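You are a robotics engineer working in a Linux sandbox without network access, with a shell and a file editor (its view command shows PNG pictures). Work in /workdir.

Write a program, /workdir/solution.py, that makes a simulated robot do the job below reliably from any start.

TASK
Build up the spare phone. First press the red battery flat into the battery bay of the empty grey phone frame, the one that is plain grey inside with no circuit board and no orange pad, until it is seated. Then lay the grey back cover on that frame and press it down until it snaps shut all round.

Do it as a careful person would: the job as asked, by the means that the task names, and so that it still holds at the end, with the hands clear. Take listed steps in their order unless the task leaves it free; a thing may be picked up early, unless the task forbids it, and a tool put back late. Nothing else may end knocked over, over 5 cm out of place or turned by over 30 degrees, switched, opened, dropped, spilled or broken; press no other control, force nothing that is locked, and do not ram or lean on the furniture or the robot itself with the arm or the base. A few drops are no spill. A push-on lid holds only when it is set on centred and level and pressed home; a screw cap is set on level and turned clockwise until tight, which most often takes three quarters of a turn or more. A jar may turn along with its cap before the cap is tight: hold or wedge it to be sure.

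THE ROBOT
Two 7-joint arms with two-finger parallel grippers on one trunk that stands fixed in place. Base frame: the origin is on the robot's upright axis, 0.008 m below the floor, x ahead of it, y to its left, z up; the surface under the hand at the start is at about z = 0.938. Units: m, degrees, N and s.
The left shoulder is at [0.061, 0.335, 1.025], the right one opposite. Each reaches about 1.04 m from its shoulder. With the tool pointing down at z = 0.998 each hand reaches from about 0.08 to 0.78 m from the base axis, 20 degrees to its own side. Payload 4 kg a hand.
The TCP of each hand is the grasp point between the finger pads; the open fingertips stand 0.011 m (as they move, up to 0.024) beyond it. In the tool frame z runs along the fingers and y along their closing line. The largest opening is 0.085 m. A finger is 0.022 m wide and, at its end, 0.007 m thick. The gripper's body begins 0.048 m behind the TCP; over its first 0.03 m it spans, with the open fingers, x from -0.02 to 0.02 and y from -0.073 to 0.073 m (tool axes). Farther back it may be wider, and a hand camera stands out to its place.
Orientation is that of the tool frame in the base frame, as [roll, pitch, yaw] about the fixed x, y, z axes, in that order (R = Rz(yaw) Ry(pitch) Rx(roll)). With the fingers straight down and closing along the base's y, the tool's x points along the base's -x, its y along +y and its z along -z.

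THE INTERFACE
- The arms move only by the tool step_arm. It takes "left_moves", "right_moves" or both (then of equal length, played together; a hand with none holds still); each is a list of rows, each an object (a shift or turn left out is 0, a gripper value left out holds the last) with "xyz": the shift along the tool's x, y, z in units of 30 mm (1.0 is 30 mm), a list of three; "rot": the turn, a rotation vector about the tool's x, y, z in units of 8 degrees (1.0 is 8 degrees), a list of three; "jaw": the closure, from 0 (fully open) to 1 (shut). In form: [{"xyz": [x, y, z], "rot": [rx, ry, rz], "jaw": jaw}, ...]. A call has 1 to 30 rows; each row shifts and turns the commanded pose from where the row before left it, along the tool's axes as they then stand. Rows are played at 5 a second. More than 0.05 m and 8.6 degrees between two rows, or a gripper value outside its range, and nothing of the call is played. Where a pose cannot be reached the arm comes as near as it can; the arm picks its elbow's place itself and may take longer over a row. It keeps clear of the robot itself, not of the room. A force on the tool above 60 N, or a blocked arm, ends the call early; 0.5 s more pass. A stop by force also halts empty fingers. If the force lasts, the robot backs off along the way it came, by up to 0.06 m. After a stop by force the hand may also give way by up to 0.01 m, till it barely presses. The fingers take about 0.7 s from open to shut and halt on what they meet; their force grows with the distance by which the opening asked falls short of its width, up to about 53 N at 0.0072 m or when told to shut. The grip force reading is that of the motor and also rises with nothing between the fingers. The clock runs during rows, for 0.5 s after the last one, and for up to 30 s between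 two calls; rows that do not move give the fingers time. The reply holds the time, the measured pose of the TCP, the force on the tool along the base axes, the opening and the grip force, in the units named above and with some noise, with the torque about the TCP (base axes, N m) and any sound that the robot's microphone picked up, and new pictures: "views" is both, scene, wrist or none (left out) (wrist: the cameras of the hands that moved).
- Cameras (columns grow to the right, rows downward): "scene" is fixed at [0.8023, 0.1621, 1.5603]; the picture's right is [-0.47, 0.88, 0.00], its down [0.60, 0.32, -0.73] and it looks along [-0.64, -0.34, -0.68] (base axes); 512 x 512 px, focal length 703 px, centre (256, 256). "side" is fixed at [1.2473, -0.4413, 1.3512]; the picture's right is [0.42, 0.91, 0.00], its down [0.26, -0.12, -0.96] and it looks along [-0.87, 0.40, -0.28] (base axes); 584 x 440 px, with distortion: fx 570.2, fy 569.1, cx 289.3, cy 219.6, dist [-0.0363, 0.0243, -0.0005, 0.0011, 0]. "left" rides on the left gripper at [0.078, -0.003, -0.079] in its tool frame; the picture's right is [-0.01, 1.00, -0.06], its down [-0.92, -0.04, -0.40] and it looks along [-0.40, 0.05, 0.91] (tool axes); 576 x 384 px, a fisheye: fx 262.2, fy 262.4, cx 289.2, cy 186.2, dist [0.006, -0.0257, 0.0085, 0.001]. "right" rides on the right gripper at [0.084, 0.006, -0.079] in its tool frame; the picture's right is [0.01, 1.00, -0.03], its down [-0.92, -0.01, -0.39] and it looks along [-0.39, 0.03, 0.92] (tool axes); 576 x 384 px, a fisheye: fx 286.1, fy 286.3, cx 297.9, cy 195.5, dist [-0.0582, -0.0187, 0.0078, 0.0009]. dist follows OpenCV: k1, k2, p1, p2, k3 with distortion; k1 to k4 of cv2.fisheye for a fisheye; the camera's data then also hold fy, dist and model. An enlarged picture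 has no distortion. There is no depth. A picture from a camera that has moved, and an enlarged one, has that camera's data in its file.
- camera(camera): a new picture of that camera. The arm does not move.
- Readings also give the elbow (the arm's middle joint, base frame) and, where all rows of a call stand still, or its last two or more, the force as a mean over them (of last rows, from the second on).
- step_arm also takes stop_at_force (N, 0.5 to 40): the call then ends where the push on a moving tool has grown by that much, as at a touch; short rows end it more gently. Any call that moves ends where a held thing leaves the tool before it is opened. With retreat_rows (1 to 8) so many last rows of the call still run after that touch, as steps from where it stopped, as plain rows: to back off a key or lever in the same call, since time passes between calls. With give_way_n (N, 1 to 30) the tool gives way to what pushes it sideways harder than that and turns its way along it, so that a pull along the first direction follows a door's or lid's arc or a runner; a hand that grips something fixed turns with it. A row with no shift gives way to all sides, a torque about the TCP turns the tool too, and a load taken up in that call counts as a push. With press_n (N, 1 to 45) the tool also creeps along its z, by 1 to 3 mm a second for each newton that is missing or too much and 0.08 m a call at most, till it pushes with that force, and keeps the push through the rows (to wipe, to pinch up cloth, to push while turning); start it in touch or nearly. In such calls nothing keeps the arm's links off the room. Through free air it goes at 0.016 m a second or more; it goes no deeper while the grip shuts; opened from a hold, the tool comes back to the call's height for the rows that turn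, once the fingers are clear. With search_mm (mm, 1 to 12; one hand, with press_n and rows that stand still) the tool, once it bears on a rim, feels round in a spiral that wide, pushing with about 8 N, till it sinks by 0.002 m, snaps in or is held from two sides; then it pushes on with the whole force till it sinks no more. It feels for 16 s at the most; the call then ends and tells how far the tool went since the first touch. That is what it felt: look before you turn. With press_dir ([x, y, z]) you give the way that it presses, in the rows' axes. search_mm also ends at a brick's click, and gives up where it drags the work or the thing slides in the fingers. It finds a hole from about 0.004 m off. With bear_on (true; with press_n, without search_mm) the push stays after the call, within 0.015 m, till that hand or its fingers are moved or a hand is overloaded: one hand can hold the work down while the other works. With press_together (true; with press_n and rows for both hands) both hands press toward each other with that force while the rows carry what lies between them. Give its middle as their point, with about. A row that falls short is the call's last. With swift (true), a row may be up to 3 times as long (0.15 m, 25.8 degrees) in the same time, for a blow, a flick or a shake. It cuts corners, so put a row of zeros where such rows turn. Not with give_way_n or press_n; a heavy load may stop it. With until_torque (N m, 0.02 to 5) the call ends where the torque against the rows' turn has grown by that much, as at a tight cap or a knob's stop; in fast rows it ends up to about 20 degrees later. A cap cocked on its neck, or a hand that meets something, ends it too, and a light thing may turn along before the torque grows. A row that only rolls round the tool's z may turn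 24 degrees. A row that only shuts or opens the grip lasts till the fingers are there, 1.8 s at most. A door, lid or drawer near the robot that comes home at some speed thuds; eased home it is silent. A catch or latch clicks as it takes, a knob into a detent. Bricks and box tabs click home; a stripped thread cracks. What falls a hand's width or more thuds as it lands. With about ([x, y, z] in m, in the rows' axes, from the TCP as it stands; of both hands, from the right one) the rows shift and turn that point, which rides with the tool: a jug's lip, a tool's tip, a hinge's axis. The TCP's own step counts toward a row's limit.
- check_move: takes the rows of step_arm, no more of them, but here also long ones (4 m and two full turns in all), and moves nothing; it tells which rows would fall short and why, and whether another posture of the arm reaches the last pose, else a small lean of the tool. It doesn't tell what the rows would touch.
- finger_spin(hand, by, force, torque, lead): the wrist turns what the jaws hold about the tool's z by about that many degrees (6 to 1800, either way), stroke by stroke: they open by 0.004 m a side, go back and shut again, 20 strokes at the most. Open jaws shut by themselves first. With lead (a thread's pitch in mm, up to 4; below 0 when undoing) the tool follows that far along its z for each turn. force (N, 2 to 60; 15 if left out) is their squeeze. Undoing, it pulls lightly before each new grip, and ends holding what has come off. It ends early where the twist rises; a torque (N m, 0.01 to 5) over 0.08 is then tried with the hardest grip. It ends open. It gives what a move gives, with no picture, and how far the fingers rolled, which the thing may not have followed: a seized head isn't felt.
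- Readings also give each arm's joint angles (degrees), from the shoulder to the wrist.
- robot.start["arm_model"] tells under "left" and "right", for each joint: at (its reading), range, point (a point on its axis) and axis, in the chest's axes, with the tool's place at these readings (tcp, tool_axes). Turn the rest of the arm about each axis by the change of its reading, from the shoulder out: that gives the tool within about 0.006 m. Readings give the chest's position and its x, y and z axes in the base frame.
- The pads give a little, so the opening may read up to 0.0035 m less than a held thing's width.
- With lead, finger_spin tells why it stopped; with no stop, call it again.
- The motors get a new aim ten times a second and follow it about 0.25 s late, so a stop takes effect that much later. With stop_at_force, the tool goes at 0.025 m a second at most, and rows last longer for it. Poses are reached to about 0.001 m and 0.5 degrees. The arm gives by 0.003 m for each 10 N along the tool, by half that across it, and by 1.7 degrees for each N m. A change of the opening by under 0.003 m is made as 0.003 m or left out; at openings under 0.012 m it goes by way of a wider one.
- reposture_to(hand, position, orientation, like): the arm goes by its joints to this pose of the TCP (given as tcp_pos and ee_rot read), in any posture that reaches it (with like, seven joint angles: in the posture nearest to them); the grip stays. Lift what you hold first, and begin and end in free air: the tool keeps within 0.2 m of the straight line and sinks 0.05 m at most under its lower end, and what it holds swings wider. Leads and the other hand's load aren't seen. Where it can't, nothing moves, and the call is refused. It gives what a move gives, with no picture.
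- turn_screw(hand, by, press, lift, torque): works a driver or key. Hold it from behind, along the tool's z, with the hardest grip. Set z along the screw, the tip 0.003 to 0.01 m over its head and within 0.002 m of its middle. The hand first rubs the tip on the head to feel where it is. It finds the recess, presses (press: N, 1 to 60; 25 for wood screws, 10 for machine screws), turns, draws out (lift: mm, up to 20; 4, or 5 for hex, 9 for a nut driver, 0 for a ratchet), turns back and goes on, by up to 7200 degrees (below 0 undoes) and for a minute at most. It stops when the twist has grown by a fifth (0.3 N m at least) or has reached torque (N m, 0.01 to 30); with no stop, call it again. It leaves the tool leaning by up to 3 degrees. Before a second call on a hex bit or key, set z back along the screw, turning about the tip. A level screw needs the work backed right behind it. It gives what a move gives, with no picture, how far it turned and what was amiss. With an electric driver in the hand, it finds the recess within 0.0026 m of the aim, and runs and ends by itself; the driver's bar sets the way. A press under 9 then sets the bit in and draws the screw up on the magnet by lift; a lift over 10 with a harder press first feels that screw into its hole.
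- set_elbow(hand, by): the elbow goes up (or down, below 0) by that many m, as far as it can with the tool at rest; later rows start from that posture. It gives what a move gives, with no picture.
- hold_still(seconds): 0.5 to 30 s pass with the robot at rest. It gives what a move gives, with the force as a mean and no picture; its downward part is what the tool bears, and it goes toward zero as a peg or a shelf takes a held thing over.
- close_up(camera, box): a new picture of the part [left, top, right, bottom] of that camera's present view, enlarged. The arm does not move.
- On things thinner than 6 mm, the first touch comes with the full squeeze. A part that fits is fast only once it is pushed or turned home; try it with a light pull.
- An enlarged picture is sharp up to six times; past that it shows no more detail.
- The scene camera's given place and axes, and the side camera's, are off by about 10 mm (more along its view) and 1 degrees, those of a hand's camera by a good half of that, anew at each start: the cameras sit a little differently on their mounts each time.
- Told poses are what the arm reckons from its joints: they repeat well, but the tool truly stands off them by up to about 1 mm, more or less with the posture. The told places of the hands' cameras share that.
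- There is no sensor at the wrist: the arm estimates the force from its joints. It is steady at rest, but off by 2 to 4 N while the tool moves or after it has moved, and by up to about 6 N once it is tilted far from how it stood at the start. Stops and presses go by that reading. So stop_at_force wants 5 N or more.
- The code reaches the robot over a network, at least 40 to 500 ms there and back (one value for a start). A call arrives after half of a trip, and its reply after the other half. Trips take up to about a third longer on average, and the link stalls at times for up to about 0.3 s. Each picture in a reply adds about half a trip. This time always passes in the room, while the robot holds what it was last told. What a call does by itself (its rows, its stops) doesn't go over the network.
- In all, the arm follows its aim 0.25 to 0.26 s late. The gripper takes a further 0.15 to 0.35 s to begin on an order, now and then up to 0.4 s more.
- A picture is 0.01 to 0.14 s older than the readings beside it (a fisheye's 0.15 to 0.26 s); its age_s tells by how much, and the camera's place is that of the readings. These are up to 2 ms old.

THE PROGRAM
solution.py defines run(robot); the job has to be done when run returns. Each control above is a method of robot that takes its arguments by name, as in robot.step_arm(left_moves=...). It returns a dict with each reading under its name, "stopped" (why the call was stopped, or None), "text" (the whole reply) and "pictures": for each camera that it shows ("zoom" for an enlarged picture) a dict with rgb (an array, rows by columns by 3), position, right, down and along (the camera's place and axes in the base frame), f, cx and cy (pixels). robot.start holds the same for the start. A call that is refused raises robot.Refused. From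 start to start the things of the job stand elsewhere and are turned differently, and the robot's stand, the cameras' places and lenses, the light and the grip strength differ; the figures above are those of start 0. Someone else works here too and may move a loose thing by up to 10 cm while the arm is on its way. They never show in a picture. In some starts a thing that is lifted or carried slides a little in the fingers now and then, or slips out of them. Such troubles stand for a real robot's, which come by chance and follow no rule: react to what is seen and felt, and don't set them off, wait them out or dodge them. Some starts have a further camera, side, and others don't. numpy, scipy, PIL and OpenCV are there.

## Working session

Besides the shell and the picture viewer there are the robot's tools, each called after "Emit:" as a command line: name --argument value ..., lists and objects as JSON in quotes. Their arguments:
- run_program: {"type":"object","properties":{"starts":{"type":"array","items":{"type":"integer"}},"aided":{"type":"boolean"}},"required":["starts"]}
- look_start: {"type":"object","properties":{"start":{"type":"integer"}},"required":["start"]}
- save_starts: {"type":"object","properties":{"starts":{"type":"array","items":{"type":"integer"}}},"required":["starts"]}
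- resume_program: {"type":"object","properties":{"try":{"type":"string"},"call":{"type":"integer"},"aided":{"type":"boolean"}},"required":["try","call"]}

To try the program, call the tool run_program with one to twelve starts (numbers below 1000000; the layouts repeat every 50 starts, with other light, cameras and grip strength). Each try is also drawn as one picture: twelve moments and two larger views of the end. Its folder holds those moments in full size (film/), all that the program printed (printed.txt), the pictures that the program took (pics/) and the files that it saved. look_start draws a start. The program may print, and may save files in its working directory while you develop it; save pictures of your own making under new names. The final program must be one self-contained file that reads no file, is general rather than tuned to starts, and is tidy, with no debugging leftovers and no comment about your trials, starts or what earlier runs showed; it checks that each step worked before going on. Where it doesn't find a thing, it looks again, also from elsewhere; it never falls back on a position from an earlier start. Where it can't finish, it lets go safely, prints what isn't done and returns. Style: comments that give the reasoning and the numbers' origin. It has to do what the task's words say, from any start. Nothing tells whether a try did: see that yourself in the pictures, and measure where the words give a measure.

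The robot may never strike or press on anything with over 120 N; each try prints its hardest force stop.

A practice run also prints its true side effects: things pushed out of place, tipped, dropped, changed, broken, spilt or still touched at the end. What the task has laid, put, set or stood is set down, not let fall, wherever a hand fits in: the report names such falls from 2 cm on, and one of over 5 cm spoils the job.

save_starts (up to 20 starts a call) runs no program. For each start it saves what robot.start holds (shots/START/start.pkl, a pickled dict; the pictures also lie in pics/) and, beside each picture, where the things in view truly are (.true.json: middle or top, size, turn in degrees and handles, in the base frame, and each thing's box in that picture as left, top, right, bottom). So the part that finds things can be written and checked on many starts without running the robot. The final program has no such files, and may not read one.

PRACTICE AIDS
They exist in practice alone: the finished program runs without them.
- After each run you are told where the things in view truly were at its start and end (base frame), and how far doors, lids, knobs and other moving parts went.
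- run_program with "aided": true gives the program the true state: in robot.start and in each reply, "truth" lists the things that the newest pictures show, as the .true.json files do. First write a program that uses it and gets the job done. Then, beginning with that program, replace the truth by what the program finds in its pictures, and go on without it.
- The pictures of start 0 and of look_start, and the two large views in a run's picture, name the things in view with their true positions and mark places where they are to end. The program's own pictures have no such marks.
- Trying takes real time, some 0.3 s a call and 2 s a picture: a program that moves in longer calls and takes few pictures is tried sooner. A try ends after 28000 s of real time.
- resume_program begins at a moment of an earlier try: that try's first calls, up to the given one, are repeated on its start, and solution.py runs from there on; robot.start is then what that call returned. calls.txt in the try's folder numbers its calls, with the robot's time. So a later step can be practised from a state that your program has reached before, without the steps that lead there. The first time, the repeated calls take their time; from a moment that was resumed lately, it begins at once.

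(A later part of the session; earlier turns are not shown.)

```bash
cd /workdir && cat src/a_vision.py
```

```text
"""Builds up the spare phone: seats the red battery in the empty grey frame, then snaps the cover on.

The cover goes over the frame only within about 0.6 mm, while a hand's camera is told only to some
6 mm and the table's height to 10 mm or more. So the program works in this order:

1. Both hands' cameras look the table over; each part is known by its size and its own marks.
2. The working hand calibrates its camera on the frame and finds the table's height by touch.
3. It picks the part up, measures part and frame from one stand, and lowers the part into its seat.
4. It checks by sight and touch that the part lies in the seat, presses until it hears the snap,
   and feels that the part is down at its middle and at both ends.

A step that fails its check raises Trouble; the job then looks again and goes on from what it finds.
Poses are 4 x 4 matrices in the base frame; lengths are in m, angles in degrees, forces in N.
"""

from collections import namedtuple
from functools import partial
from itertools import combinations

import cv2
import numpy as np
from scipy import ndimage
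from scipy.optimize import least_squares
from scipy.spatial.transform import Rotation

MM = 0.001


# ------------------------------------------------------------------------------------------ The parts

# A part's origin is the middle of its underside; x runs across it and y towards its top end.
# All figures here are measured dimensions of the parts. corner is the corners' radius; profile holds
# the bends of the side wall that can form the silhouette, as (inset, height).
Part = namedtuple("Part", "name width length height corner profile", defaults=(0.0, 0.0, ()))
FRAME = Part("frame", 71.5 * MM, 154 * MM, 5.6 * MM, 9 * MM)
COVER = Part("cover", 75.5 * MM, 158 * MM, 6.8 * MM, 11 * MM,
             ((0.4 * MM, 0), (0.4 * MM, 4.8 * MM), (2.6 * MM, 6.8 * MM)))
BATTERY = Part("battery", 61 * MM, 82 * MM, 3.6 * MM, 3 * MM, ((0, 1.5 * MM), (0.17 * MM, 3.1 * MM)))
BAY = Part("bay", 65 * MM, 86 * MM)

# The middle of the lettering on the cover, and the ten brass screw rings on the frame's rim.
LOGO = np.array([0, -45.3 * MM, COVER.height])
RING_PITCH = 29.5 * MM
RINGS = np.array([[x * MM, i * RING_PITCH - 58 * MM, FRAME.height] for x in (-34, 34) for i in range(5)])


# ---------------------------------------------------------------------------------------------- Poses

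inverse = np.linalg.inv


def pose_of(position, rotation):
    pose = np.eye(4)
    pose[:3, :3], pose[:3, 3] = rotation, position
    return pose


def shift(x=0.0, y=0.0, z=0.0):
    return pose_of([x, y, z], np.eye(3))


def turn(degrees):
    return pose_of([0, 0, 0], Rotation.from_euler("z", degrees, degrees=True).as_matrix())


def twist(six):
    """The pose given by a shift (m) and a rotation vector (rad)."""
    return pose_of(six[:3], Rotation.from_rotvec(six[3:]).as_matrix())


def lying(x, y, z, yaw):
    return shift(x, y, z) @ turn(yaw)


def yaw_of(pose):
    return float(np.degrees(np.arctan2(pose[1, 0], pose[0, 0])))


def wrap(degrees):
    return (degrees + 180.0) % 360.0 - 180.0


def distance(pose, other):
    """How far apart two poses are, seen from above."""
    return float(np.linalg.norm(pose[:2, 3] - other[:2, 3]))


def apply(pose, points):
    return np.asarray(points) @ pose[:3, :3].T + pose[:3, 3]


def grid(pose, half_x, half_y, step):
    """Points of a rectangle in the pose's xy plane; columns run along its x, rows along its y."""
    nx, ny = int(round(half_x / step)), int(round(half_y / step))
    y, x = np.mgrid[-ny:ny + 1, -nx:nx + 1] * step
    return apply(pose, np.stack([x, y, np.zeros_like(x)], axis=-1))


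def footprint(part, pose, margin, step):
    """Points all over the part's footprint, widened by the margin."""
    return grid(pose, part.width / 2 + margin, part.length / 2 + margin, step)


def covers(part, pose, points, margin):
    """Which points lie within the part's footprint, widened by the margin."""
    x, y, _ = np.moveaxis(np.abs(apply(inverse(pose), points)), -1, 0)
    return (x < part.width / 2 + margin) & (y < part.length / 2 + margin)


def corner_gap(part, pose, other):
    """How far, seen from above, the part's corners lie apart in two poses, at the most."""
    corners = [[x * part.width / 2, y * part.length / 2, 0] for x in (-1, 1) for y in (-1, 1)]
    return float(np.abs(apply(inverse(other) @ pose, corners) - corners)[:, :2].max())


def tip_reach(opening):
    """How far the fingertips stand beyond the TCP: they swing on an arc, from 24 mm shut to 11 mm open."""
    return float(np.interp(opening / MM, [0, 34.4, 61.2, 68.4, 76.4, 80.4, 85.2],
                           [23.8, 22.7, 18.2, 16.4, 13.8, 12.4, 10.5])) * MM


# ------------------------------------------------------------------------------------------- Pictures

def camera_pose(picture):
    axes = np.stack([picture["right"], picture["down"], picture["along"]], axis=1)
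    return pose_of(picture["position"], Rotation.from_matrix(axes).as_matrix())


def to_pixels(lens, points):
    """Pixels of points given in the camera's own axes; enlarged pictures have no distortion."""
    x, y, z = np.moveaxis(points, -1, 0)
    if lens.get("model") == "fisheye":
        radius = np.maximum(np.hypot(x, y), 1e-9)
        angle = np.arctan2(radius, z)
        scale = angle * np.polyval([*lens["dist"][::-1], 1.0], angle ** 2) / radius
    else:
        scale = 1.0 / np.maximum(z, 1e-3)
    return np.stack([lens["cx"] + lens["f"] * scale * x,
                     lens["cy"] + lens.get("fy", lens["f"]) * scale * y], axis=-1)


# Added to the divisor of a colour ratio, so that the grain in dark places doesn't pass for colour.
DARK = 0.15


class View:
    """One picture of a hand's camera, with where the camera and the tool stood."""

    def __init__(self, picture, hand):
        self.lens, self.hand, self.opening, self.load = picture, hand, hand.opening, hand.load
        self.holds = hand.load and hand.load.part
        self.told = camera_pose(picture)
        self.tool = self.told @ inverse(hand.camera_in_tool)
        # The pale table makes up the brighter pixels, short of glints. Scaling it to (1, 1, 1) takes
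        # out the light and the colour cast, so all colour limits below are shares of the table's.
        rgb = picture["rgb"].astype(np.float32)
        grey = rgb.mean(axis=2)
        low, high = np.percentile(grey, [70, 90])
        self.rgb = rgb / np.maximum(np.median(rgb[(grey >= low) & (grey <= high)], axis=0), 1.0)

    @property
    def camera(self):
        """The camera's told pose, put right by the calibration."""
        return self.told @ self.hand.mount

    def pixel_size(self, point):
        return float(np.linalg.norm(point - self.camera[:3, 3])) / self.lens["f"]

    def contrast(self, part):
        """An image that steps up from the part to what lies round it."""
        if part is BATTERY:  # By its redness it stands out from the dark frame as from the table.
            return (self.rgb[..., 2] - self.rgb[..., 0]) / (self.rgb.sum(axis=2) + 2 * DARK)
        return np.minimum(self.rgb.mean(axis=2), 1.15)  # Glints are cut off just above the table.

    def sample(self, image, points):
        pixels = to_pixels(self.lens, apply(inverse(self.camera), points)).astype(np.float32)
        return cv2.remap(image, pixels, None, cv2.INTER_LINEAR, borderMode=cv2.BORDER_REPLICATE)

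    def shows(self, points):
        """Which points lie in the picture, within 60 degrees of its axis, and not behind the hand."""
        seen = apply(inverse(self.camera), points)
        pixels = to_pixels(self.lens, seen)
        inside = ((pixels > 2) & (pixels < np.array(self.rgb.shape[1::-1]) - 3)).all(axis=-1)
        inside &= seen[..., 2] > 0.5 * np.linalg.norm(seen, axis=-1)

        # A finger is taken as a wedge, 22 mm wide, that thickens outward from 12 mm at its tip up to
        # the gripper's body, 62 mm higher. Each sight ray is tested in nine slices of that width.
        eye = (inverse(self.tool) @ self.camera)[:3, 3]
        rays = apply(inverse(self.tool), points) - eye
        ahead = np.minimum(rays[..., 0], -1e-6)
        margin = 2 * MM if self.hand.calibrated else 7 * MM
        for face in np.linspace(-1, 1, 9) * (11 * MM + margin):
            along = (face - eye[0]) / ahead
            out = np.abs(eye[1] + along * rays[..., 1]) - self.opening / 2
            up = tip_reach(self.opening) - eye[2] - along * rays[..., 2]
            finger = (up > -margin) & (out > -margin) & (out < 12 * MM + 0.7 * up + margin)
            inside &= ~((along < 1.02) & (finger | (up > 62 * MM)))

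        if self.load:  # A held part hides what lies lower than itself.
            to_load = inverse(self.tool @ self.load.in_tool)
            eye, ends = (to_load @ self.camera)[:3, 3], apply(to_load, points)
            along = (eye[2] - self.load.part.height) / (eye[2] - ends[..., 2:])
            behind = covers(self.load.part, np.eye(4), eye + along * (ends - eye), 2 * MM)
            inside &= ~(behind & (ends[..., 2] < -5 * MM))
        return inside

    def patch(self, pose, half_x, half_y, step):
        """The colours of a rectangle in the pose's plane, and where they could be seen."""
        points = grid(pose, half_x, half_y, step)
        blur = max(0.4 * step / self.pixel_size(pose[:3, 3]), 0.8)
        return self.sample(cv2.GaussianBlur(self.rgb, (0, 0), blur), points), self.shows(points)


# ----------------------------------------------------------------------------- Finding a part roughly

# A step in contrast that counts as a full edge. The parts' own steps are twice that and more, which
# leaves room for blur and shade.
FULL_EDGE = 0.16


def find_outlines(view, part, around, radius, turns, step, count):
    """Places of the part's outline within radius of a pose, as (support, pose), best first."""
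    # The picture is laid flat at the height of the part's edge. There the part is a rectangle of
    # known size, whose support is the share of its four sides that show an outward step.
    half = radius + np.hypot(part.width, part.length) / 2 + 4 * step
    points = grid(around @ shift(z=0.7 * part.height), half, half, step)
    blur = max(0.4 * step / view.pixel_size(around[:3, 3]), 0.3)
    image = view.sample(cv2.GaussianBlur(view.contrast(part), (0, 0), blur), points)
    shown = cv2.erode(view.shows(points).astype(np.float32), np.ones((3, 3)))
    size = image.shape[0]
    middle = size // 2
    span = int(radius / step)
    halves = np.array([part.width, part.length]) / 2 / step
    scores = []
    for angle in turns:
        warp = cv2.getRotationMatrix2D((middle, middle), float(angle), 1.0)
        turned = cv2.warpAffine(image, warp, (size, size), borderMode=cv2.BORDER_REPLICATE)
        known = cv2.warpAffine(shown, warp, (size, size))
        total = 0.0
        for axis in (0, 1):
            rise = np.roll(turned, -1, 1 - axis) - np.roll(turned, 1, 1 - axis)
            straight = 2 * int(halves[1 - axis] - part.corner / step) + 1
            for sign in (-1, 1):
                # A hidden stretch counts a quarter: less than an edge, more than the lack of one.
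                support = known * np.clip(sign * rise / FULL_EDGE, 0, 1) + (1 - known) * 0.25
                side = cv2.blur(support, (1, straight) if axis == 0 else (straight, 1))
                centre = middle + sign * halves[axis] * np.eye(2)[axis]
                total = total + cv2.getRectSubPix(side, (2 * span + 1,) * 2, tuple(centre)) / 4
        back = cv2.getRotationMatrix2D((span, span), -float(angle), 1.0)
        scores.append(cv2.warpAffine(total, back, total.shape))
    scores = ndimage.gaussian_filter(np.array(scores), 0.5, mode="nearest")
    best, which = scores.max(axis=0), scores.argmax(axis=0)
    found = []
    for _ in range(count):
        row, column = np.unravel_index(best.argmax(), best.shape)
        place = lying((column - span) * step, (row - span) * step, 0, turns[which[row, column]])
        found.append((float(best[row, column]), around @ place))
        cv2.circle(best, (int(column), int(row)), int(0.6 * part.width / step), 0.0, -1)
    return found


def rough_places(view, part, around, radius, turns, step, height_doubt, count=1):
    """Poses where over a third of the part's outline shows, best first, the height being unsure."""
    # From one height to the next the part's apparent length changes by 2.5 steps of the grid.
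    spacing = 2.5 * step * (view.camera[2, 3] - around[2, 3]) / part.length
    levels = int(height_doubt / spacing)
    found = [place for level in range(-levels, levels + 1) for place in
             find_outlines(view, part, around @ shift(z=level * spacing), radius, turns, step, count)]
    return [pose for support, pose in sorted(found, key=lambda place: -place[0]) if support > 0.35]


# --------------------------------------------------------------------------- Measuring a part closely

# Bits of edge on a part (points and tangents, in its axes), the sight rays on which they were seen
# (camera's axes), their sides (0, 1 long; 2, 3 short; 4 logo), and how many there should have been.
Edges = namedtuple("Edges", "points tangents rays sides weights expected")
Fit = namedtuple("Fit", "pose support edges view")


def outline(part):
    """Points every 3 mm along the four straight sides, their outward normals and their sides."""
    points, normals, sides = [], [], []
    halves = (part.width / 2, part.length / 2)
    for side, (axis, sign) in enumerate([(0, -1), (0, 1), (1, -1), (1, 1)]):
        straight = halves[1 - axis] - part.corner - 1 * MM
        for along in np.linspace(-straight, straight, int(2 * straight / (3 * MM)) + 1):
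            normals.append(sign * np.eye(3)[axis])
            points.append(normals[-1] * halves[axis] + along * np.eye(3)[1 - axis])
            sides.append(side)
    return np.array(points), np.array(normals), np.array(sides)


def find_edges(view, part, pose, reach):
    """Sight rays to the part's silhouette, looked for within reach of where pose puts it."""
    # The silhouette is the bend of the wall whose sight ray slants farthest outward. The wall's foot
    # is taken only where the camera stands well outside it.
    feet, normals, sides = outline(part)
    tangents = np.cross([0, 0, 1.0], normals)
    eye = (inverse(pose) @ view.camera)[:3, 3]
    levels = np.array([feet - inset * normals + [0, 0, z] for inset, z in part.profile])
    slants = ((levels - eye) * normals).sum(axis=2) / (eye[2] - levels[..., 2])
    slants[0, slants[0] > -0.2] = -1
    points = levels[slants.argmax(axis=0), np.arange(len(feet))]

    # Profiles across the edge in thirds of a pixel, each a mean over 4 mm of edge against the grain.
    step = view.pixel_size(pose[:3, 3]) / 3
    offsets = np.arange(-int(reach / step) - 6, int(reach / step) + 7) * step
    across = points[:, None] + offsets[:, None] * normals[:, None]
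    image = view.contrast(part)
    profiles = np.mean([view.sample(image, apply(pose, across + along * tangents[:, None]))
< truncated lines 311-318 >
...  strength = rise * 0.7 / (profiles + 0.1)
        weights[slants.max(axis=0) < 0.25] = 0.5 if view.holds is part else 0.15
        expected &= view.sample(image, apply(pose, points + 4 * MM * normals)[None])[0] > 0.55
    keep, hits = [], []
    for i in np.flatnonzero(expected):
        before, here, after, clear = rise[i, 5:-7], rise[i, 6:-6], rise[i, 7:-5], strength[i, 6:-6]
        peaks = np.flatnonzero((here > before) & (here >= after)
                               & (clear > max(0.4 * FULL_EDGE, 0.5 * clear.max())))
        if len(peaks):
            j = peaks[-1]  # The outermost clear step; those inside it are glints on the bevel.
            fine = 0.5 * (before[j] - after[j]) / (before[j] - 2 * here[j] + after[j])
            keep.append(i)
            hits.append(points[i] + (offsets[6 + j] + fine * step) * normals[i])
    rays = apply(inverse(view.camera) @ pose, np.reshape(hits, (-1, 3)))
    return Edges(points[keep], tangents[keep], rays, sides[keep], weights[keep],
                 (expected.sum() + shown.sum()) / 2)


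def find_rings(view, pose, reach):
    """Sight rays to the frame's brass rings; each counts as two edges that cross at its middle."""
    # Unlike the frame's outline, the rings are free of shadows. Each is a yellow spot, some 2 mm
    # across, and shows as a peak of the Hessian's determinant at a scale of 6 steps, or 0.9 mm.
    step, size, border = 0.15 * MM, 6.0, 20
    yellow = view.rgb[..., 1] - view.rgb[..., 2]
    shown = RINGS[view.shows(apply(pose, RINGS))]
    found = []
    for ring in shown:
        around = grid(pose @ shift(*ring), *[reach + border * step] * 2, step)
        patch, inner = view.sample(yellow, around), np.s_[border:-border, border:-border]
        xx, yy, xy = (size ** 2 * ndimage.gaussian_filter(patch, size, order, mode="nearest")[inner]
                      for order in ((0, 2), (2, 0), (1, 1)))
        spot, around = (xx * yy - xy ** 2) * (xx < 0), around[inner]
        peak = np.unravel_index(spot.argmax(), spot.shape)
        above_grain = spot[peak] > 0.006 ** 2
        if above_grain and 0 < min(peak) and max(peak) < len(spot) - 1:
            near = np.linalg.norm(around - around[peak], axis=2) < 1 * MM
            cap = np.maximum(spot - 0.7 * spot[peak], 0) * near
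            found += [(ring, np.tensordot(cap, around) / cap.sum())] * 2
    points, hits = np.reshape(found, (-1, 2, 3)).swapaxes(0, 1)
    return Edges(points, np.tile(np.eye(3)[:2], (len(points) // 2, 1)), apply(inverse(view.camera), hits),
                 (points[:, 0] > 0).astype(int), np.ones(len(points)), 2 * len(shown))


def find_logo(view, pose):
    """How clearly (1 is clear) the cover's logo shows within 8 mm of where it belongs, and its middle."""
    # The logo is one line of thin, pale strokes, about 21 by 4 mm. In quarter millimetres: each third
    # of it (29 by 15) must hold more such strokes than the lines above and below (22 away).
    points = grid(pose @ shift(*LOGO), 20 * MM, 15 * MM, 0.25 * MM)
    grey = cv2.GaussianBlur(view.sample(view.rgb.mean(axis=2), points), (0, 0), 0.7)
    strokes = cv2.morphologyEx(grey, cv2.MORPH_TOPHAT, np.ones((1, 9))) * view.shows(points)
    line = cv2.blur(strokes, (29, 15))
    alone = line - np.maximum(np.roll(line, 22, axis=0), np.roll(line, -22, axis=0))
    whole = np.min([np.roll(alone, third, axis=1) for third in (-27, 0, 27)], axis=0)[28:-28, 44:-44]
    row, column = np.add(np.unravel_index(whole.argmax(), whole.shape), (28, 44))
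    box = np.s_[row - 14:row + 15, max(column - 60, 0):column + 61]
    rows, columns = np.nonzero(strokes[box] >= min(1.5 * whole.max(), strokes[box].max()))
    middle = points[box][int(np.median(rows)), int(np.percentile(columns, [2, 98]).mean())]
    return float(whole.max()) / 0.025, middle


def find_marks(view, part, pose, reach):
    """All that the part is measured by: the frame's rings, else the outline, and the cover's logo."""
    if part is FRAME:
        return find_rings(view, pose, reach + MM)
    edges = find_edges(view, part, pose, reach)
    clarity, middle = find_logo(view, pose) if part is COVER else (0, None)
    if clarity < 1:
        return edges
    # Where the cover overlaps the frame, the logo tells whose edges are whose. It has the say of a
    # short side (20 points), but is found five times less sharply.
    logo = ([LOGO] * 20, np.tile(np.eye(3)[:2], (10, 1)), [apply(inverse(view.camera), middle)] * 20,
            [4] * 20, [0.2] * 20)
    return Edges(*map(np.concatenate, zip(edges, logo)), edges.expected + 20)


def misses(edges, part_in_camera):
    """By how much (m) each sight ray passes the edge that it belongs to, times its weight."""
    square = np.cross(edges.rays, edges.tangents @ part_in_camera[:3, :3].T)
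    square /= np.linalg.norm(square, axis=1, keepdims=True)
    return (apply(part_in_camera, edges.points) * square).sum(axis=1) * edges.weights


def softened(residuals):
    """Residuals whose squares sum to the Cauchy loss, so that stray edges count for little."""
    return np.sign(residuals) * np.sqrt(np.log1p(residuals ** 2))


def fit_part(view, part, guess, doubt, reach):
    """The part's pose, fitted to marks that are looked for ever closer to it.

    doubt tells how far the guess may be off, in mm along and degrees about its axes. The support is
    the share of the marks that lie within 0.3 mm, about a pixel; it is 0 if they don't pin the pose.
    """
    doubt = np.append(np.multiply(doubt[:3], MM), np.radians(doubt[3:]))
    seen, change = inverse(view.camera) @ guess, np.zeros(6)

    def residuals(x, edges, scale):
        worth = np.sqrt(30 / len(edges.points))  # Neighbours err alike, so all count as 30 together.
        return np.append(worth * softened(misses(edges, seen @ twist(x * doubt)) / scale), x)

    for within in (reach, max(reach / 2, 1.2 * MM), 0.8 * MM):
        edges = find_marks(view, part, guess @ twist(change * doubt), within)
        if len(edges.points) < 8:
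            return Fit(guess, 0.0, edges, view)
        change = least_squares(residuals, change, args=(edges, within / 5), method="lm", max_nfev=300).x
    good = np.abs(misses(edges, seen @ twist(change * doubt))) < 0.3 * MM
    per_side = np.bincount(edges.sides[good], minlength=4)
    if part is FRAME:
        pinned = good.sum() >= 9
    else:
        pinned = per_side[:2].max() >= 8 and per_side[2:].max() >= 6 and (per_side >= 4).sum() >= 3
    misplaced_logo = np.sum(edges.sides[~good] == 4)
    support = (good.sum() - 1.5 * misplaced_logo) / max(edges.expected, 1)
    return Fit(guess @ twist(change * doubt), pinned * support, edges, view)


def solve_mount(fits, table):
    """The camera's true place on its bracket, from fits of one part that lies still on the table.

    The bracket's error turns with the wrist and the part doesn't, which tells the two apart. Gives
    the correction, the part's pose and the median miss in the view that agrees least.
    """
    doubt = np.array([10 * MM] * 3 + [np.radians(1.0)] * 3)  # The stated error of the cameras.
    first = fits[0].pose

    def state(x):
        return twist(x[:6] * doubt), lying(*first[:2, 3] + x[6:8] * 10 * MM, table, yaw_of(first) + x[8])

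    def all_misses(x):
        mount, pose = state(x)
        return [misses(fit.edges, inverse(fit.view.told @ mount) @ pose) for fit in fits]

    def residuals(x, scale):
        return np.append(softened(np.concatenate(all_misses(x)) / scale), x[:6])

    best = np.zeros(9)
    for scale in (5 * MM, 0.25 * MM):
        best = least_squares(residuals, best, args=(scale,), method="lm").x
    return *state(best), max(np.median(np.abs(miss)) for miss in all_misses(best))


# ------------------------------------------------------------------- Telling the parts from their like

def top_end_sign(view, part, pose):
    """How clearly (1 is clear) the part shows the marks that it has if its top end is the pose's +y."""
    if part is BATTERY:  # A yellow strip runs along the end with the contacts.
        rgb, shown = view.patch(pose @ shift(0, 38 * MM, part.height), 25 * MM, 1 * MM, 1 * MM)
        yellow = (rgb[..., 1] - rgb[..., 2]) / (rgb[..., 1] + DARK)
        return float((yellow * shown).sum() / (shown.sum() + 10)) / 0.1
    if part is COVER:
        clarity, middle = find_logo(view, pose)
        return clarity * (np.linalg.norm(middle - apply(pose, LOGO)) < 3.5 * MM)
    steps = []
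    for y in (24.5 * MM, -63 * MM):  # The bay's end walls are steps in brightness across the frame.
        rgb, shown = view.patch(pose @ shift(0, y, 4.5 * MM), 26 * MM, 4 * MM, 0.5 * MM)
        grey = np.log(rgb.mean(axis=2) + 0.1)[:, shown.all(axis=0)]
        under_battery = np.mean(rgb[..., 0] > 1.25 * rgb[..., 2]) >= 0.55
        if grey.shape[1] > 30 and not under_battery:
            steps.append(np.abs(np.median(grey[2:] - grey[:-2], axis=1)).max())
    return float(np.mean(steps or 0)) / 0.1


# The frame's limit is half of what an orange pad takes up, and far less than a circuit board. The
# cover's and the battery's leave room for glints and print.
MOST_FOREIGN = {FRAME: 0.025, COVER: 0.2, BATTERY: 0.4}


def foreign_share(view, part, pose):
    """The share of the part's face that shows colours which the part doesn't have."""
    rgb, shown = view.patch(pose @ shift(z=4 * MM), part.width / 2 - 6 * MM, part.length / 2 - 7 * MM, MM)
    red, green, blue = np.moveaxis(rgb + DARK, -1, 0)
    if part is BATTERY:
        foreign = red - 2 * green + blue < 0.1 * red  # Anything but red.
    else:
        # In hue, 0.28 lies midway between the battery's red and the pad's orange. The battery's yellow
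        # strip belongs in the frame, so orange is not looked for from 10 mm past the middle on.
        orange = green - blue > np.maximum(0.15 * green, 0.28 * (red - blue))
        orange[len(orange) // 2 + 10:] = False
        # The grey of both parts is bluish, the cover's more so; boards are about twice as coloured.
        foreign = orange | (green - red > 0.14 * green)
        foreign |= blue - red > (0.3 if part is COVER else 0.21) * blue
    if part is COVER:
        foreign |= red - green > 0.25 * red
    return float((foreign & shown).sum() + 1) / (shown.sum() + 1)


def hole_is_empty(view, pose):
    """Whether the cover's camera hole shows plain table; on a closed phone it shows the lenses."""
    rgb, shown = view.patch(pose @ shift(-25 * MM, 53.5 * MM, COVER.height), 3.5 * MM, 9 * MM, 0.5 * MM)
    grey = np.log(rgb.mean(axis=2) + 0.1)
    # Grain and shade vary the brightness by some 5 per cent, the lenses' rims by some 20.
    return shown.all() and np.std(grey - cv2.GaussianBlur(grey, (0, 0), 3)) < 0.12


# How far from the guess a part is still found in a close picture.
CLOSE_RANGE = 18 * MM


def recognise(view, part, guess, doubt):
    """The part's fit near the guess, with its top end the right way round; None if it isn't there."""
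    if view is None:
        return None
    fits = [fit_part(view, part, guess, doubt, 2.5 * MM)]
    if fits[0].support < 0.92:
        roughs = rough_places(view, part, guess, CLOSE_RANGE, np.arange(-9, 10, 1.5), 1.5 * MM,
                              2 * doubt[2] * MM)
        fits += [fit_part(view, part, rough, doubt, reach * MM) for rough in roughs[:4] for reach in (2.5, 5)]
    best = max(fits, key=lambda fit: fit.support)
    if part is FRAME and 0 < best.support < 0.85:  # The rings repeat, so it may be off by whole rings.
        fits += [fit_part(view, part, best.pose @ shift(y=rings * RING_PITCH), doubt, 2.5 * MM)
                 for rings in (-2, -1, 1, 2)]
    for fit in sorted(fits, key=lambda fit: -fit.support)[:3]:
        if fit.support < 0.55:  # Two sides of anything oblong would give a half.
            break
        signs = [top_end_sign(view, part, fit.pose @ turn(angle)) for angle in (0, 180)]
        if max(signs) < max(1.0, 1.5 * min(signs)):
            continue
        if signs[1] > signs[0]:
            fit = fit_part(view, part, fit.pose @ turn(180), doubt, 2.5 * MM)
        if foreign_share(view, part, fit.pose) < MOST_FOREIGN[part]:
            return fit
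    return None


# ------------------------------------------------------------------------------------------ The table

def clutter(view, pose, half_x, half_y, step):
    """Where a rectangle on the table isn't pale, grey and smooth as the table is, and where it was seen."""
    rgb, shown = view.patch(pose, half_x, half_y, step)
    grey, brightest = rgb.mean(axis=2), rgb.max(axis=2)
    coloured = (brightest - rgb.min(axis=2)) / (brightest + DARK) > 0.12
    detailed = np.abs(grey - cv2.GaussianBlur(grey, (0, 0), 1.5)) > 0.035
    return shown & ((grey < 0.4) | coloured | detailed), shown


class TableMap:
    """What is bare table and where other things stand; the job's own parts count where they now lie."""

    STEP = 4 * MM

    def __init__(self, views, places, height):
        # The map spans all that the hands reach. Each camera is trusted for its own half.
        area = (lying(0.55, 0, height, 0), 0.36, 0.52, self.STEP)
        points = grid(*area)
        cluttered, shown = np.any([clutter(view, *area) & (points[..., 1] * view.hand.side > -0.06)
                                   for view in views], axis=0)
        bare = shown & ~cluttered
        for part, place in places.items():
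            cluttered &= ~covers(part, place, points, 20 * MM)

        # The table's top is the hull of the largest bare region. Lines under three cells wide, such as
        # the edges of shadows, are no things.
        regions, _ = ndimage.label(bare)
        rows, columns = np.nonzero(regions == 1 + np.bincount(regions[bare] - 1, minlength=1).argmax())
        top = np.zeros(bare.shape, np.uint8)
        if len(rows):
            cv2.fillConvexPoly(top, cv2.convexHull(np.stack([columns, rows], axis=1)), 1)
        cluttered &= top > 0
        cores = ndimage.binary_erosion(cluttered, np.ones((3, 3)))
        solid = ndimage.binary_fill_holes(ndimage.binary_propagation(cores, np.ones((3, 3)), cluttered))
        self.bare, self.things = top * (shown & ~solid), points[solid]
        self.corner, self.places = points[0, 0], places

    def bare_share(self, part, pose, margin):
        """How much of the part's footprint, with a margin round it, would lie on bare table."""
        points = footprint(part, pose, margin, 3 * MM)
        columns, rows, _ = np.moveaxis((points - self.corner) / self.STEP, -1, 0)
        bare = ndimage.map_coordinates(self.bare, [rows, columns], order=0) > 0
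        for other, place in self.places.items():
            if other is not part:
                bare &= ~covers(other, place, points, 0.0)
        return bare.mean()

    def things_under(self, part, poses, margin):
        """Whether the part would pass over other things, by a square centimetre or more."""
        return any(covers(part, pose, self.things, margin).sum() > 5 for pose in poses)
```

```bash
cd /workdir && sed -n 306,322p src/a_vision.py; cat src/b_hand.py
```

```text
    step = view.pixel_size(pose[:3, 3]) / 3
    offsets = np.arange(-int(reach / step) - 6, int(reach / step) + 7) * step
    across = points[:, None] + offsets[:, None] * normals[:, None]
    image = view.contrast(part)
    profiles = np.mean([view.sample(image, apply(pose, across + along * tangents[:, None]))
                        for along in np.linspace(-2, 2, 11) * MM], axis=0)
    rise = strength = 10 * ndimage.gaussian_filter1d(profiles, 2.5, axis=1, order=1, mode="nearest")
    shown = view.shows(apply(pose, points))
    expected, weights = shown.copy(), np.ones(len(points))
    if part is COVER:
        # The dark cover has a shadow round its foot. So steps count relative to the brightness, and
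        # the far edges, which hide that shadow, count most. Over something dark it shows no edge.
        strength = rise * 0.7 / (profiles + 0.1)
        weights[slants.max(axis=0) < 0.25] = 0.5 if view.holds is part else 0.15
        expected &= view.sample(image, apply(pose, points + 4 * MM * normals)[None])[0] > 0.55
    keep, hits = [], []
    for i in np.flatnonzero(expected):


# --------------------------------------------------------------------------------- What can go wrong

class Trouble(Exception):
    """A step did not come out as planned; the job looks again and takes it up from there."""


class Blocked(Trouble):
    """The part would not go down into its seat; something beside the frame may hold a finger up."""


class Jammed(Trouble):
    """The part lies in its seat but won't snap home, so it has to be laid anew."""


class Displaced(Trouble):
    """The part is not in the fingers but lies somewhere close to the hand."""


class Slipped(Displaced):
    """The part has slipped out of the fingers, which is bad luck and no sign of a wrong plan."""


# ------------------------------------------------------------------------------------------ The hands

# From the robot's description: the widest opening, the rows' units, and the most rows in a call.
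WIDE_OPEN = 85.2 * MM
ROW_SHIFT, ROW_TURN, MOST_ROWS = 30 * MM, 8.0, 30
# The arm follows 0.25 s late; two still rows let it arrive.
SETTLE = [{}, {}]
# Well above the 4 N by which the force reading can be off in motion.
TOUCH_FORCE = 7.0
# Arm and fingers together give about twice the 0.3 mm a newton that is stated for the arm alone.
STIFFNESS = 1.6 / MM
# The stated reach with the tool pointing down, as a distance from the shoulder seen from above.
REACH = 0.675
# The table's stated height. It only tells where to begin looking; the true one is seen and felt.
TABLE = 0.938

# A held part, its pose in the tool's axes, and where it was picked up.
Load = namedtuple("Load", "part in_tool origin")


def down(x, y, z, yaw):
    """The tool's pose with the fingers straight down and the camera on the side towards yaw."""
    return lying(x, y, z, yaw) @ np.diag([1.0, -1.0, -1.0, 1.0])


def over(place, facing, height, opening):
    """The tool's pose with the fingertips so high above a place; facing +-90, they close across it."""
    return shift(z=height) @ place @ down(0, 0, tip_reach(opening), facing)


class Hand:
    """One arm with its gripper and camera. Each arm errs in its own way, so each feels the table itself."""

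    def __init__(self, robot, name):
        self.robot, self.name = robot, name
        self.side = 1 if name == "left" else -1
        self.shoulder = np.array([0.061, 0.335 * self.side])
        self.read(robot.start)
        self.lens = robot.start["pictures"].get(name) or robot.camera(camera=name)["pictures"][name]
        self.camera_in_tool, self.camera_readings = inverse(self.pose) @ camera_pose(self.lens), []
        self.mount, self.table, self.calibrated = np.eye(4), TABLE, False
        self.load, self.snapped = None, False

    def read(self, reply):
        rotation = Rotation.from_euler("xyz", reply[f"{self.name}_ee_rot"], degrees=True)
        self.pose = pose_of(reply[f"{self.name}_tcp_pos"], rotation.as_matrix())
        self.opening = reply[f"{self.name}_gripper_width"]
        self.joints = reply[f"{self.name}_joint angles"]
        self.force = reply[f"{self.name}_ft_force"]
        self.resting = False

    def play(self, rows, **options):
        """Plays the rows, listening for a snap and minding the load; tells why they stopped, or None."""
        for first in range(0, len(rows), MOST_ROWS):
            reply = self.robot.step_arm(**{f"{self.name}_moves": rows[first:first + MOST_ROWS]}, **options)
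            self.read(reply)
            self.snapped |= any(line.startswith("heard") and ("snap" in line or "click" in line)
                                for line in reply["text"].splitlines())
            if self.load and ("left the tool" in str(reply["stopped"]) or not self.grips(self.load.part)):
                raise Slipped(f"the {self.load.part.name} slipped out of the fingers")
            if reply["stopped"]:
                return reply["stopped"]
        return None

    def grips(self, part):
        """Whether the part holds the fingers apart; without it they close by over 3 mm more."""
        return abs(self.opening - part.width) < 1.8 * MM

    @property
    def tip_height(self):
        return self.pose[2, 3] - tip_reach(self.opening) - self.table

    def level(self, place, height=0.0):
        """The place laid level, so high above the table."""
        return lying(*place[:2, 3], self.table + height, yaw_of(place))

    def bearing(self, pose):
        """The direction of a pose from the shoulder, seen from above."""
        x, y = pose[:2, 3] - self.shoulder
        return float(np.degrees(np.arctan2(y, x)))

    def winding(self, pose):
        """How far the wrist is wound at a pose; at 0 the camera is on the side away from the shoulder."""
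        return wrap(yaw_of(pose) - self.bearing(pose))

    def stretch(self, pose):
        return float(np.linalg.norm(pose[:2, 3] - self.shoulder))

    def within_reach(self, pose, reach=REACH - 0.02):
        """The pose, drawn in towards the shoulder if it lies too far out."""
        excess = max(1 - reach / self.stretch(pose), 0.0)
        return shift(*excess * (self.shoulder - pose[:2, 3])) @ pose

    def way_to(self, target, step=ROW_SHIFT):
        """Poses, a row apart, on the straight line from here to the target."""
        # The wrist goes the long way round rather than past half a turn, which keeps it off its stop.
        # Small corrections may go 15 degrees farther.
        start, wrist = self.pose, -self.side * self.joints[6]
        swing = wrap(yaw_of(target) - yaw_of(start))
        winding = wrist + wrap(self.winding(start) - wrist)
        winding += swing - self.bearing(target) + self.bearing(start)
        if abs(winding) > (195 if abs(swing) < 15 else 180):
            swing -= 360 * np.sign(winding)
        travel = target[:3, 3] - start[:3, 3]
        lean = Rotation.from_matrix((turn(swing) @ start)[:3, :3].T @ target[:3, :3]).as_rotvec()
        degrees = abs(swing) + np.degrees(np.linalg.norm(lean))
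        count = int(max(np.linalg.norm(travel) / step, degrees / ROW_TURN)) + 1
        return [pose_of(start[:3, 3] + share * travel,
                        (turn(share * swing) @ start @ twist([0, 0, 0, *(share * lean)]))[:3, :3])
                for share in np.linspace(0, 1, count + 1)]

    def rows_to(self, target, step=ROW_SHIFT):
        way, rows = self.way_to(target, step), []
        for before, after in zip(way, way[1:]):
            change = inverse(before) @ after
            spin = np.degrees(Rotation.from_matrix(change[:3, :3]).as_rotvec())
            rows.append({"xyz": (change[:3, 3] / ROW_SHIFT).tolist(), "rot": (spin / ROW_TURN).tolist()})
        return rows

    def move(self, target, opening=None, step=ROW_SHIFT):
        """Goes to the target, and makes up for it if it ends farther off than the arm's usual 1 mm."""
        for _ in range(3):
            rows = self.rows_to(target, step)
            if opening is not None:
                rows[0]["jaw"] = 1 - opening / WIDE_OPEN
            stopped = self.play(rows + SETTLE)
            miss = np.linalg.norm(target[:3, 3] - self.pose[:3, 3])
            if "left the tool" in str(stopped):  # A part that was let go has come off a pad.
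                stopped = None
            elif stopped or miss < 1.5 * MM:
                break
        if stopped or miss > 5 * MM:
            raise Trouble(f"the {self.name} hand did not get there ({stopped or 'out of reach'})")

    def rise(self, height):
        self.move(shift(z=height) @ self.pose, step=10 * MM)

    def set_opening(self, opening):
        """Sets the opening, and gives the gripper the 0.75 s that it may take to begin."""
        self.play([{"jaw": 1 - opening / WIDE_OPEN}] * 3 + SETTLE)

    def touch(self):
        """Goes straight down until it meets something, and tells the fingertips' height there."""
        # It aims far enough under the table to be sure of the force. At 1.3 mm a row, the stop's
        # delay adds only some 3 N.
        depth = self.tip_height + (6 * MM if self.calibrated else 30 * MM)
        rows = self.rows_to(shift(z=-depth) @ self.pose, 1.3 * MM)
        stopped = self.play(rows, stop_at_force=TOUCH_FORCE)
        if "force" not in str(stopped):
            raise Trouble(f"the {self.name} hand met nothing on its way down ({stopped})")
        return self.tip_height

    def push(self, force):
        """Pushes straight down from a touch for two seconds, and lifts off again."""
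        self.play([{}] * 10, press_n=force)
        sag = max(self.force[2], 0.0) / STIFFNESS
        self.play(self.rows_to(shift(z=sag + 4 * MM) @ self.pose, 10 * MM))

    def stand_by(self, x, y):
        """Goes high over (x, y), with y counted to its own side, and straightens the elbow up."""
        # At this height the fingers are clear of all that stands on the table. With the camera on the
        # robot's side, they don't hide the table's near half either.
        if self.tip_height < 30 * MM:
            self.rise(40 * MM)
        bearing = self.bearing(shift(x, y * self.side))
        target = down(x, y * self.side, TABLE + 0.265, bearing - 150 * self.side)
        # An elbow that has wandered aside costs reach. The way by joints may sink by 0.05 m, so it
        # begins 0.15 m up.
        if self.joints[1] < 0 or abs(self.joints[2]) > 40:
            if self.tip_height < 0.14:
                self.move(shift(z=0.15 - self.tip_height) @ self.within_reach(self.pose, 0.55))
            try:
                self.read(self.robot.reposture_to(
                    hand=self.name, position=target[:3, 3].tolist(), orientation=[180, 0, yaw_of(target)],
                    like=[-self.side * bearing, 20, 0, 52, 0, 108, 150]))
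            except self.robot.Refused as refusal:
                print(f"The {self.name} arm keeps its posture: {refusal}")
        self.move(target, WIDE_OPEN)

    def come_to_rest(self):
        """A picture is up to 0.26 s older than the pose told with it, so the hand stands still first."""
        if not self.resting:
            self.play(SETTLE)
            self.resting = True

    def view(self, picture):
        # Told poses are rounded; the mean over all pictures gives the camera's place on the tool finely.
        self.camera_readings.append(inverse(self.pose) @ camera_pose(picture))
        self.camera_in_tool = np.mean(self.camera_readings, axis=0)
        return View(picture, self)

    def look(self):
        self.come_to_rest()
        return self.view(self.robot.camera(camera=self.name)["pictures"][self.name])

    def zoom(self, part, pose, margin):
        """An enlarged picture of where the part should lie, or None if that is out of view."""
        self.come_to_rest()
        points = np.reshape([footprint(part, pose @ shift(z=z), margin, 2 * MM)
                             for z in (0, FRAME.height + part.height)], (-1, 3))
        seen = apply(inverse(self.pose @ self.camera_in_tool @ self.mount), points)
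        # The enlarged picture is a straightened one that takes in the box's corners, so each side of
        # the box is set where the fisheye shows that side's farthest corner.
        slopes = np.clip(seen[:, :2] / np.maximum(seen[:, 2:], MM), -1.5, 1.5)
        far_x, far_y = np.abs(slopes).max(axis=0)
        sides = [np.diag(to_pixels(self.lens, np.array([[x, far_y, 1], [far_x, y, 1]])))
                 for x, y in (slopes.min(axis=0), slopes.max(axis=0))]
        low, high = np.clip(sides, 0, self.lens["rgb"].shape[1::-1])
        if min(high - low) < 16:
            return None
        reply = self.robot.close_up(camera=self.name, box=[int(v) for v in (*low, *high)])
        return self.view(reply["pictures"]["zoom"])
```

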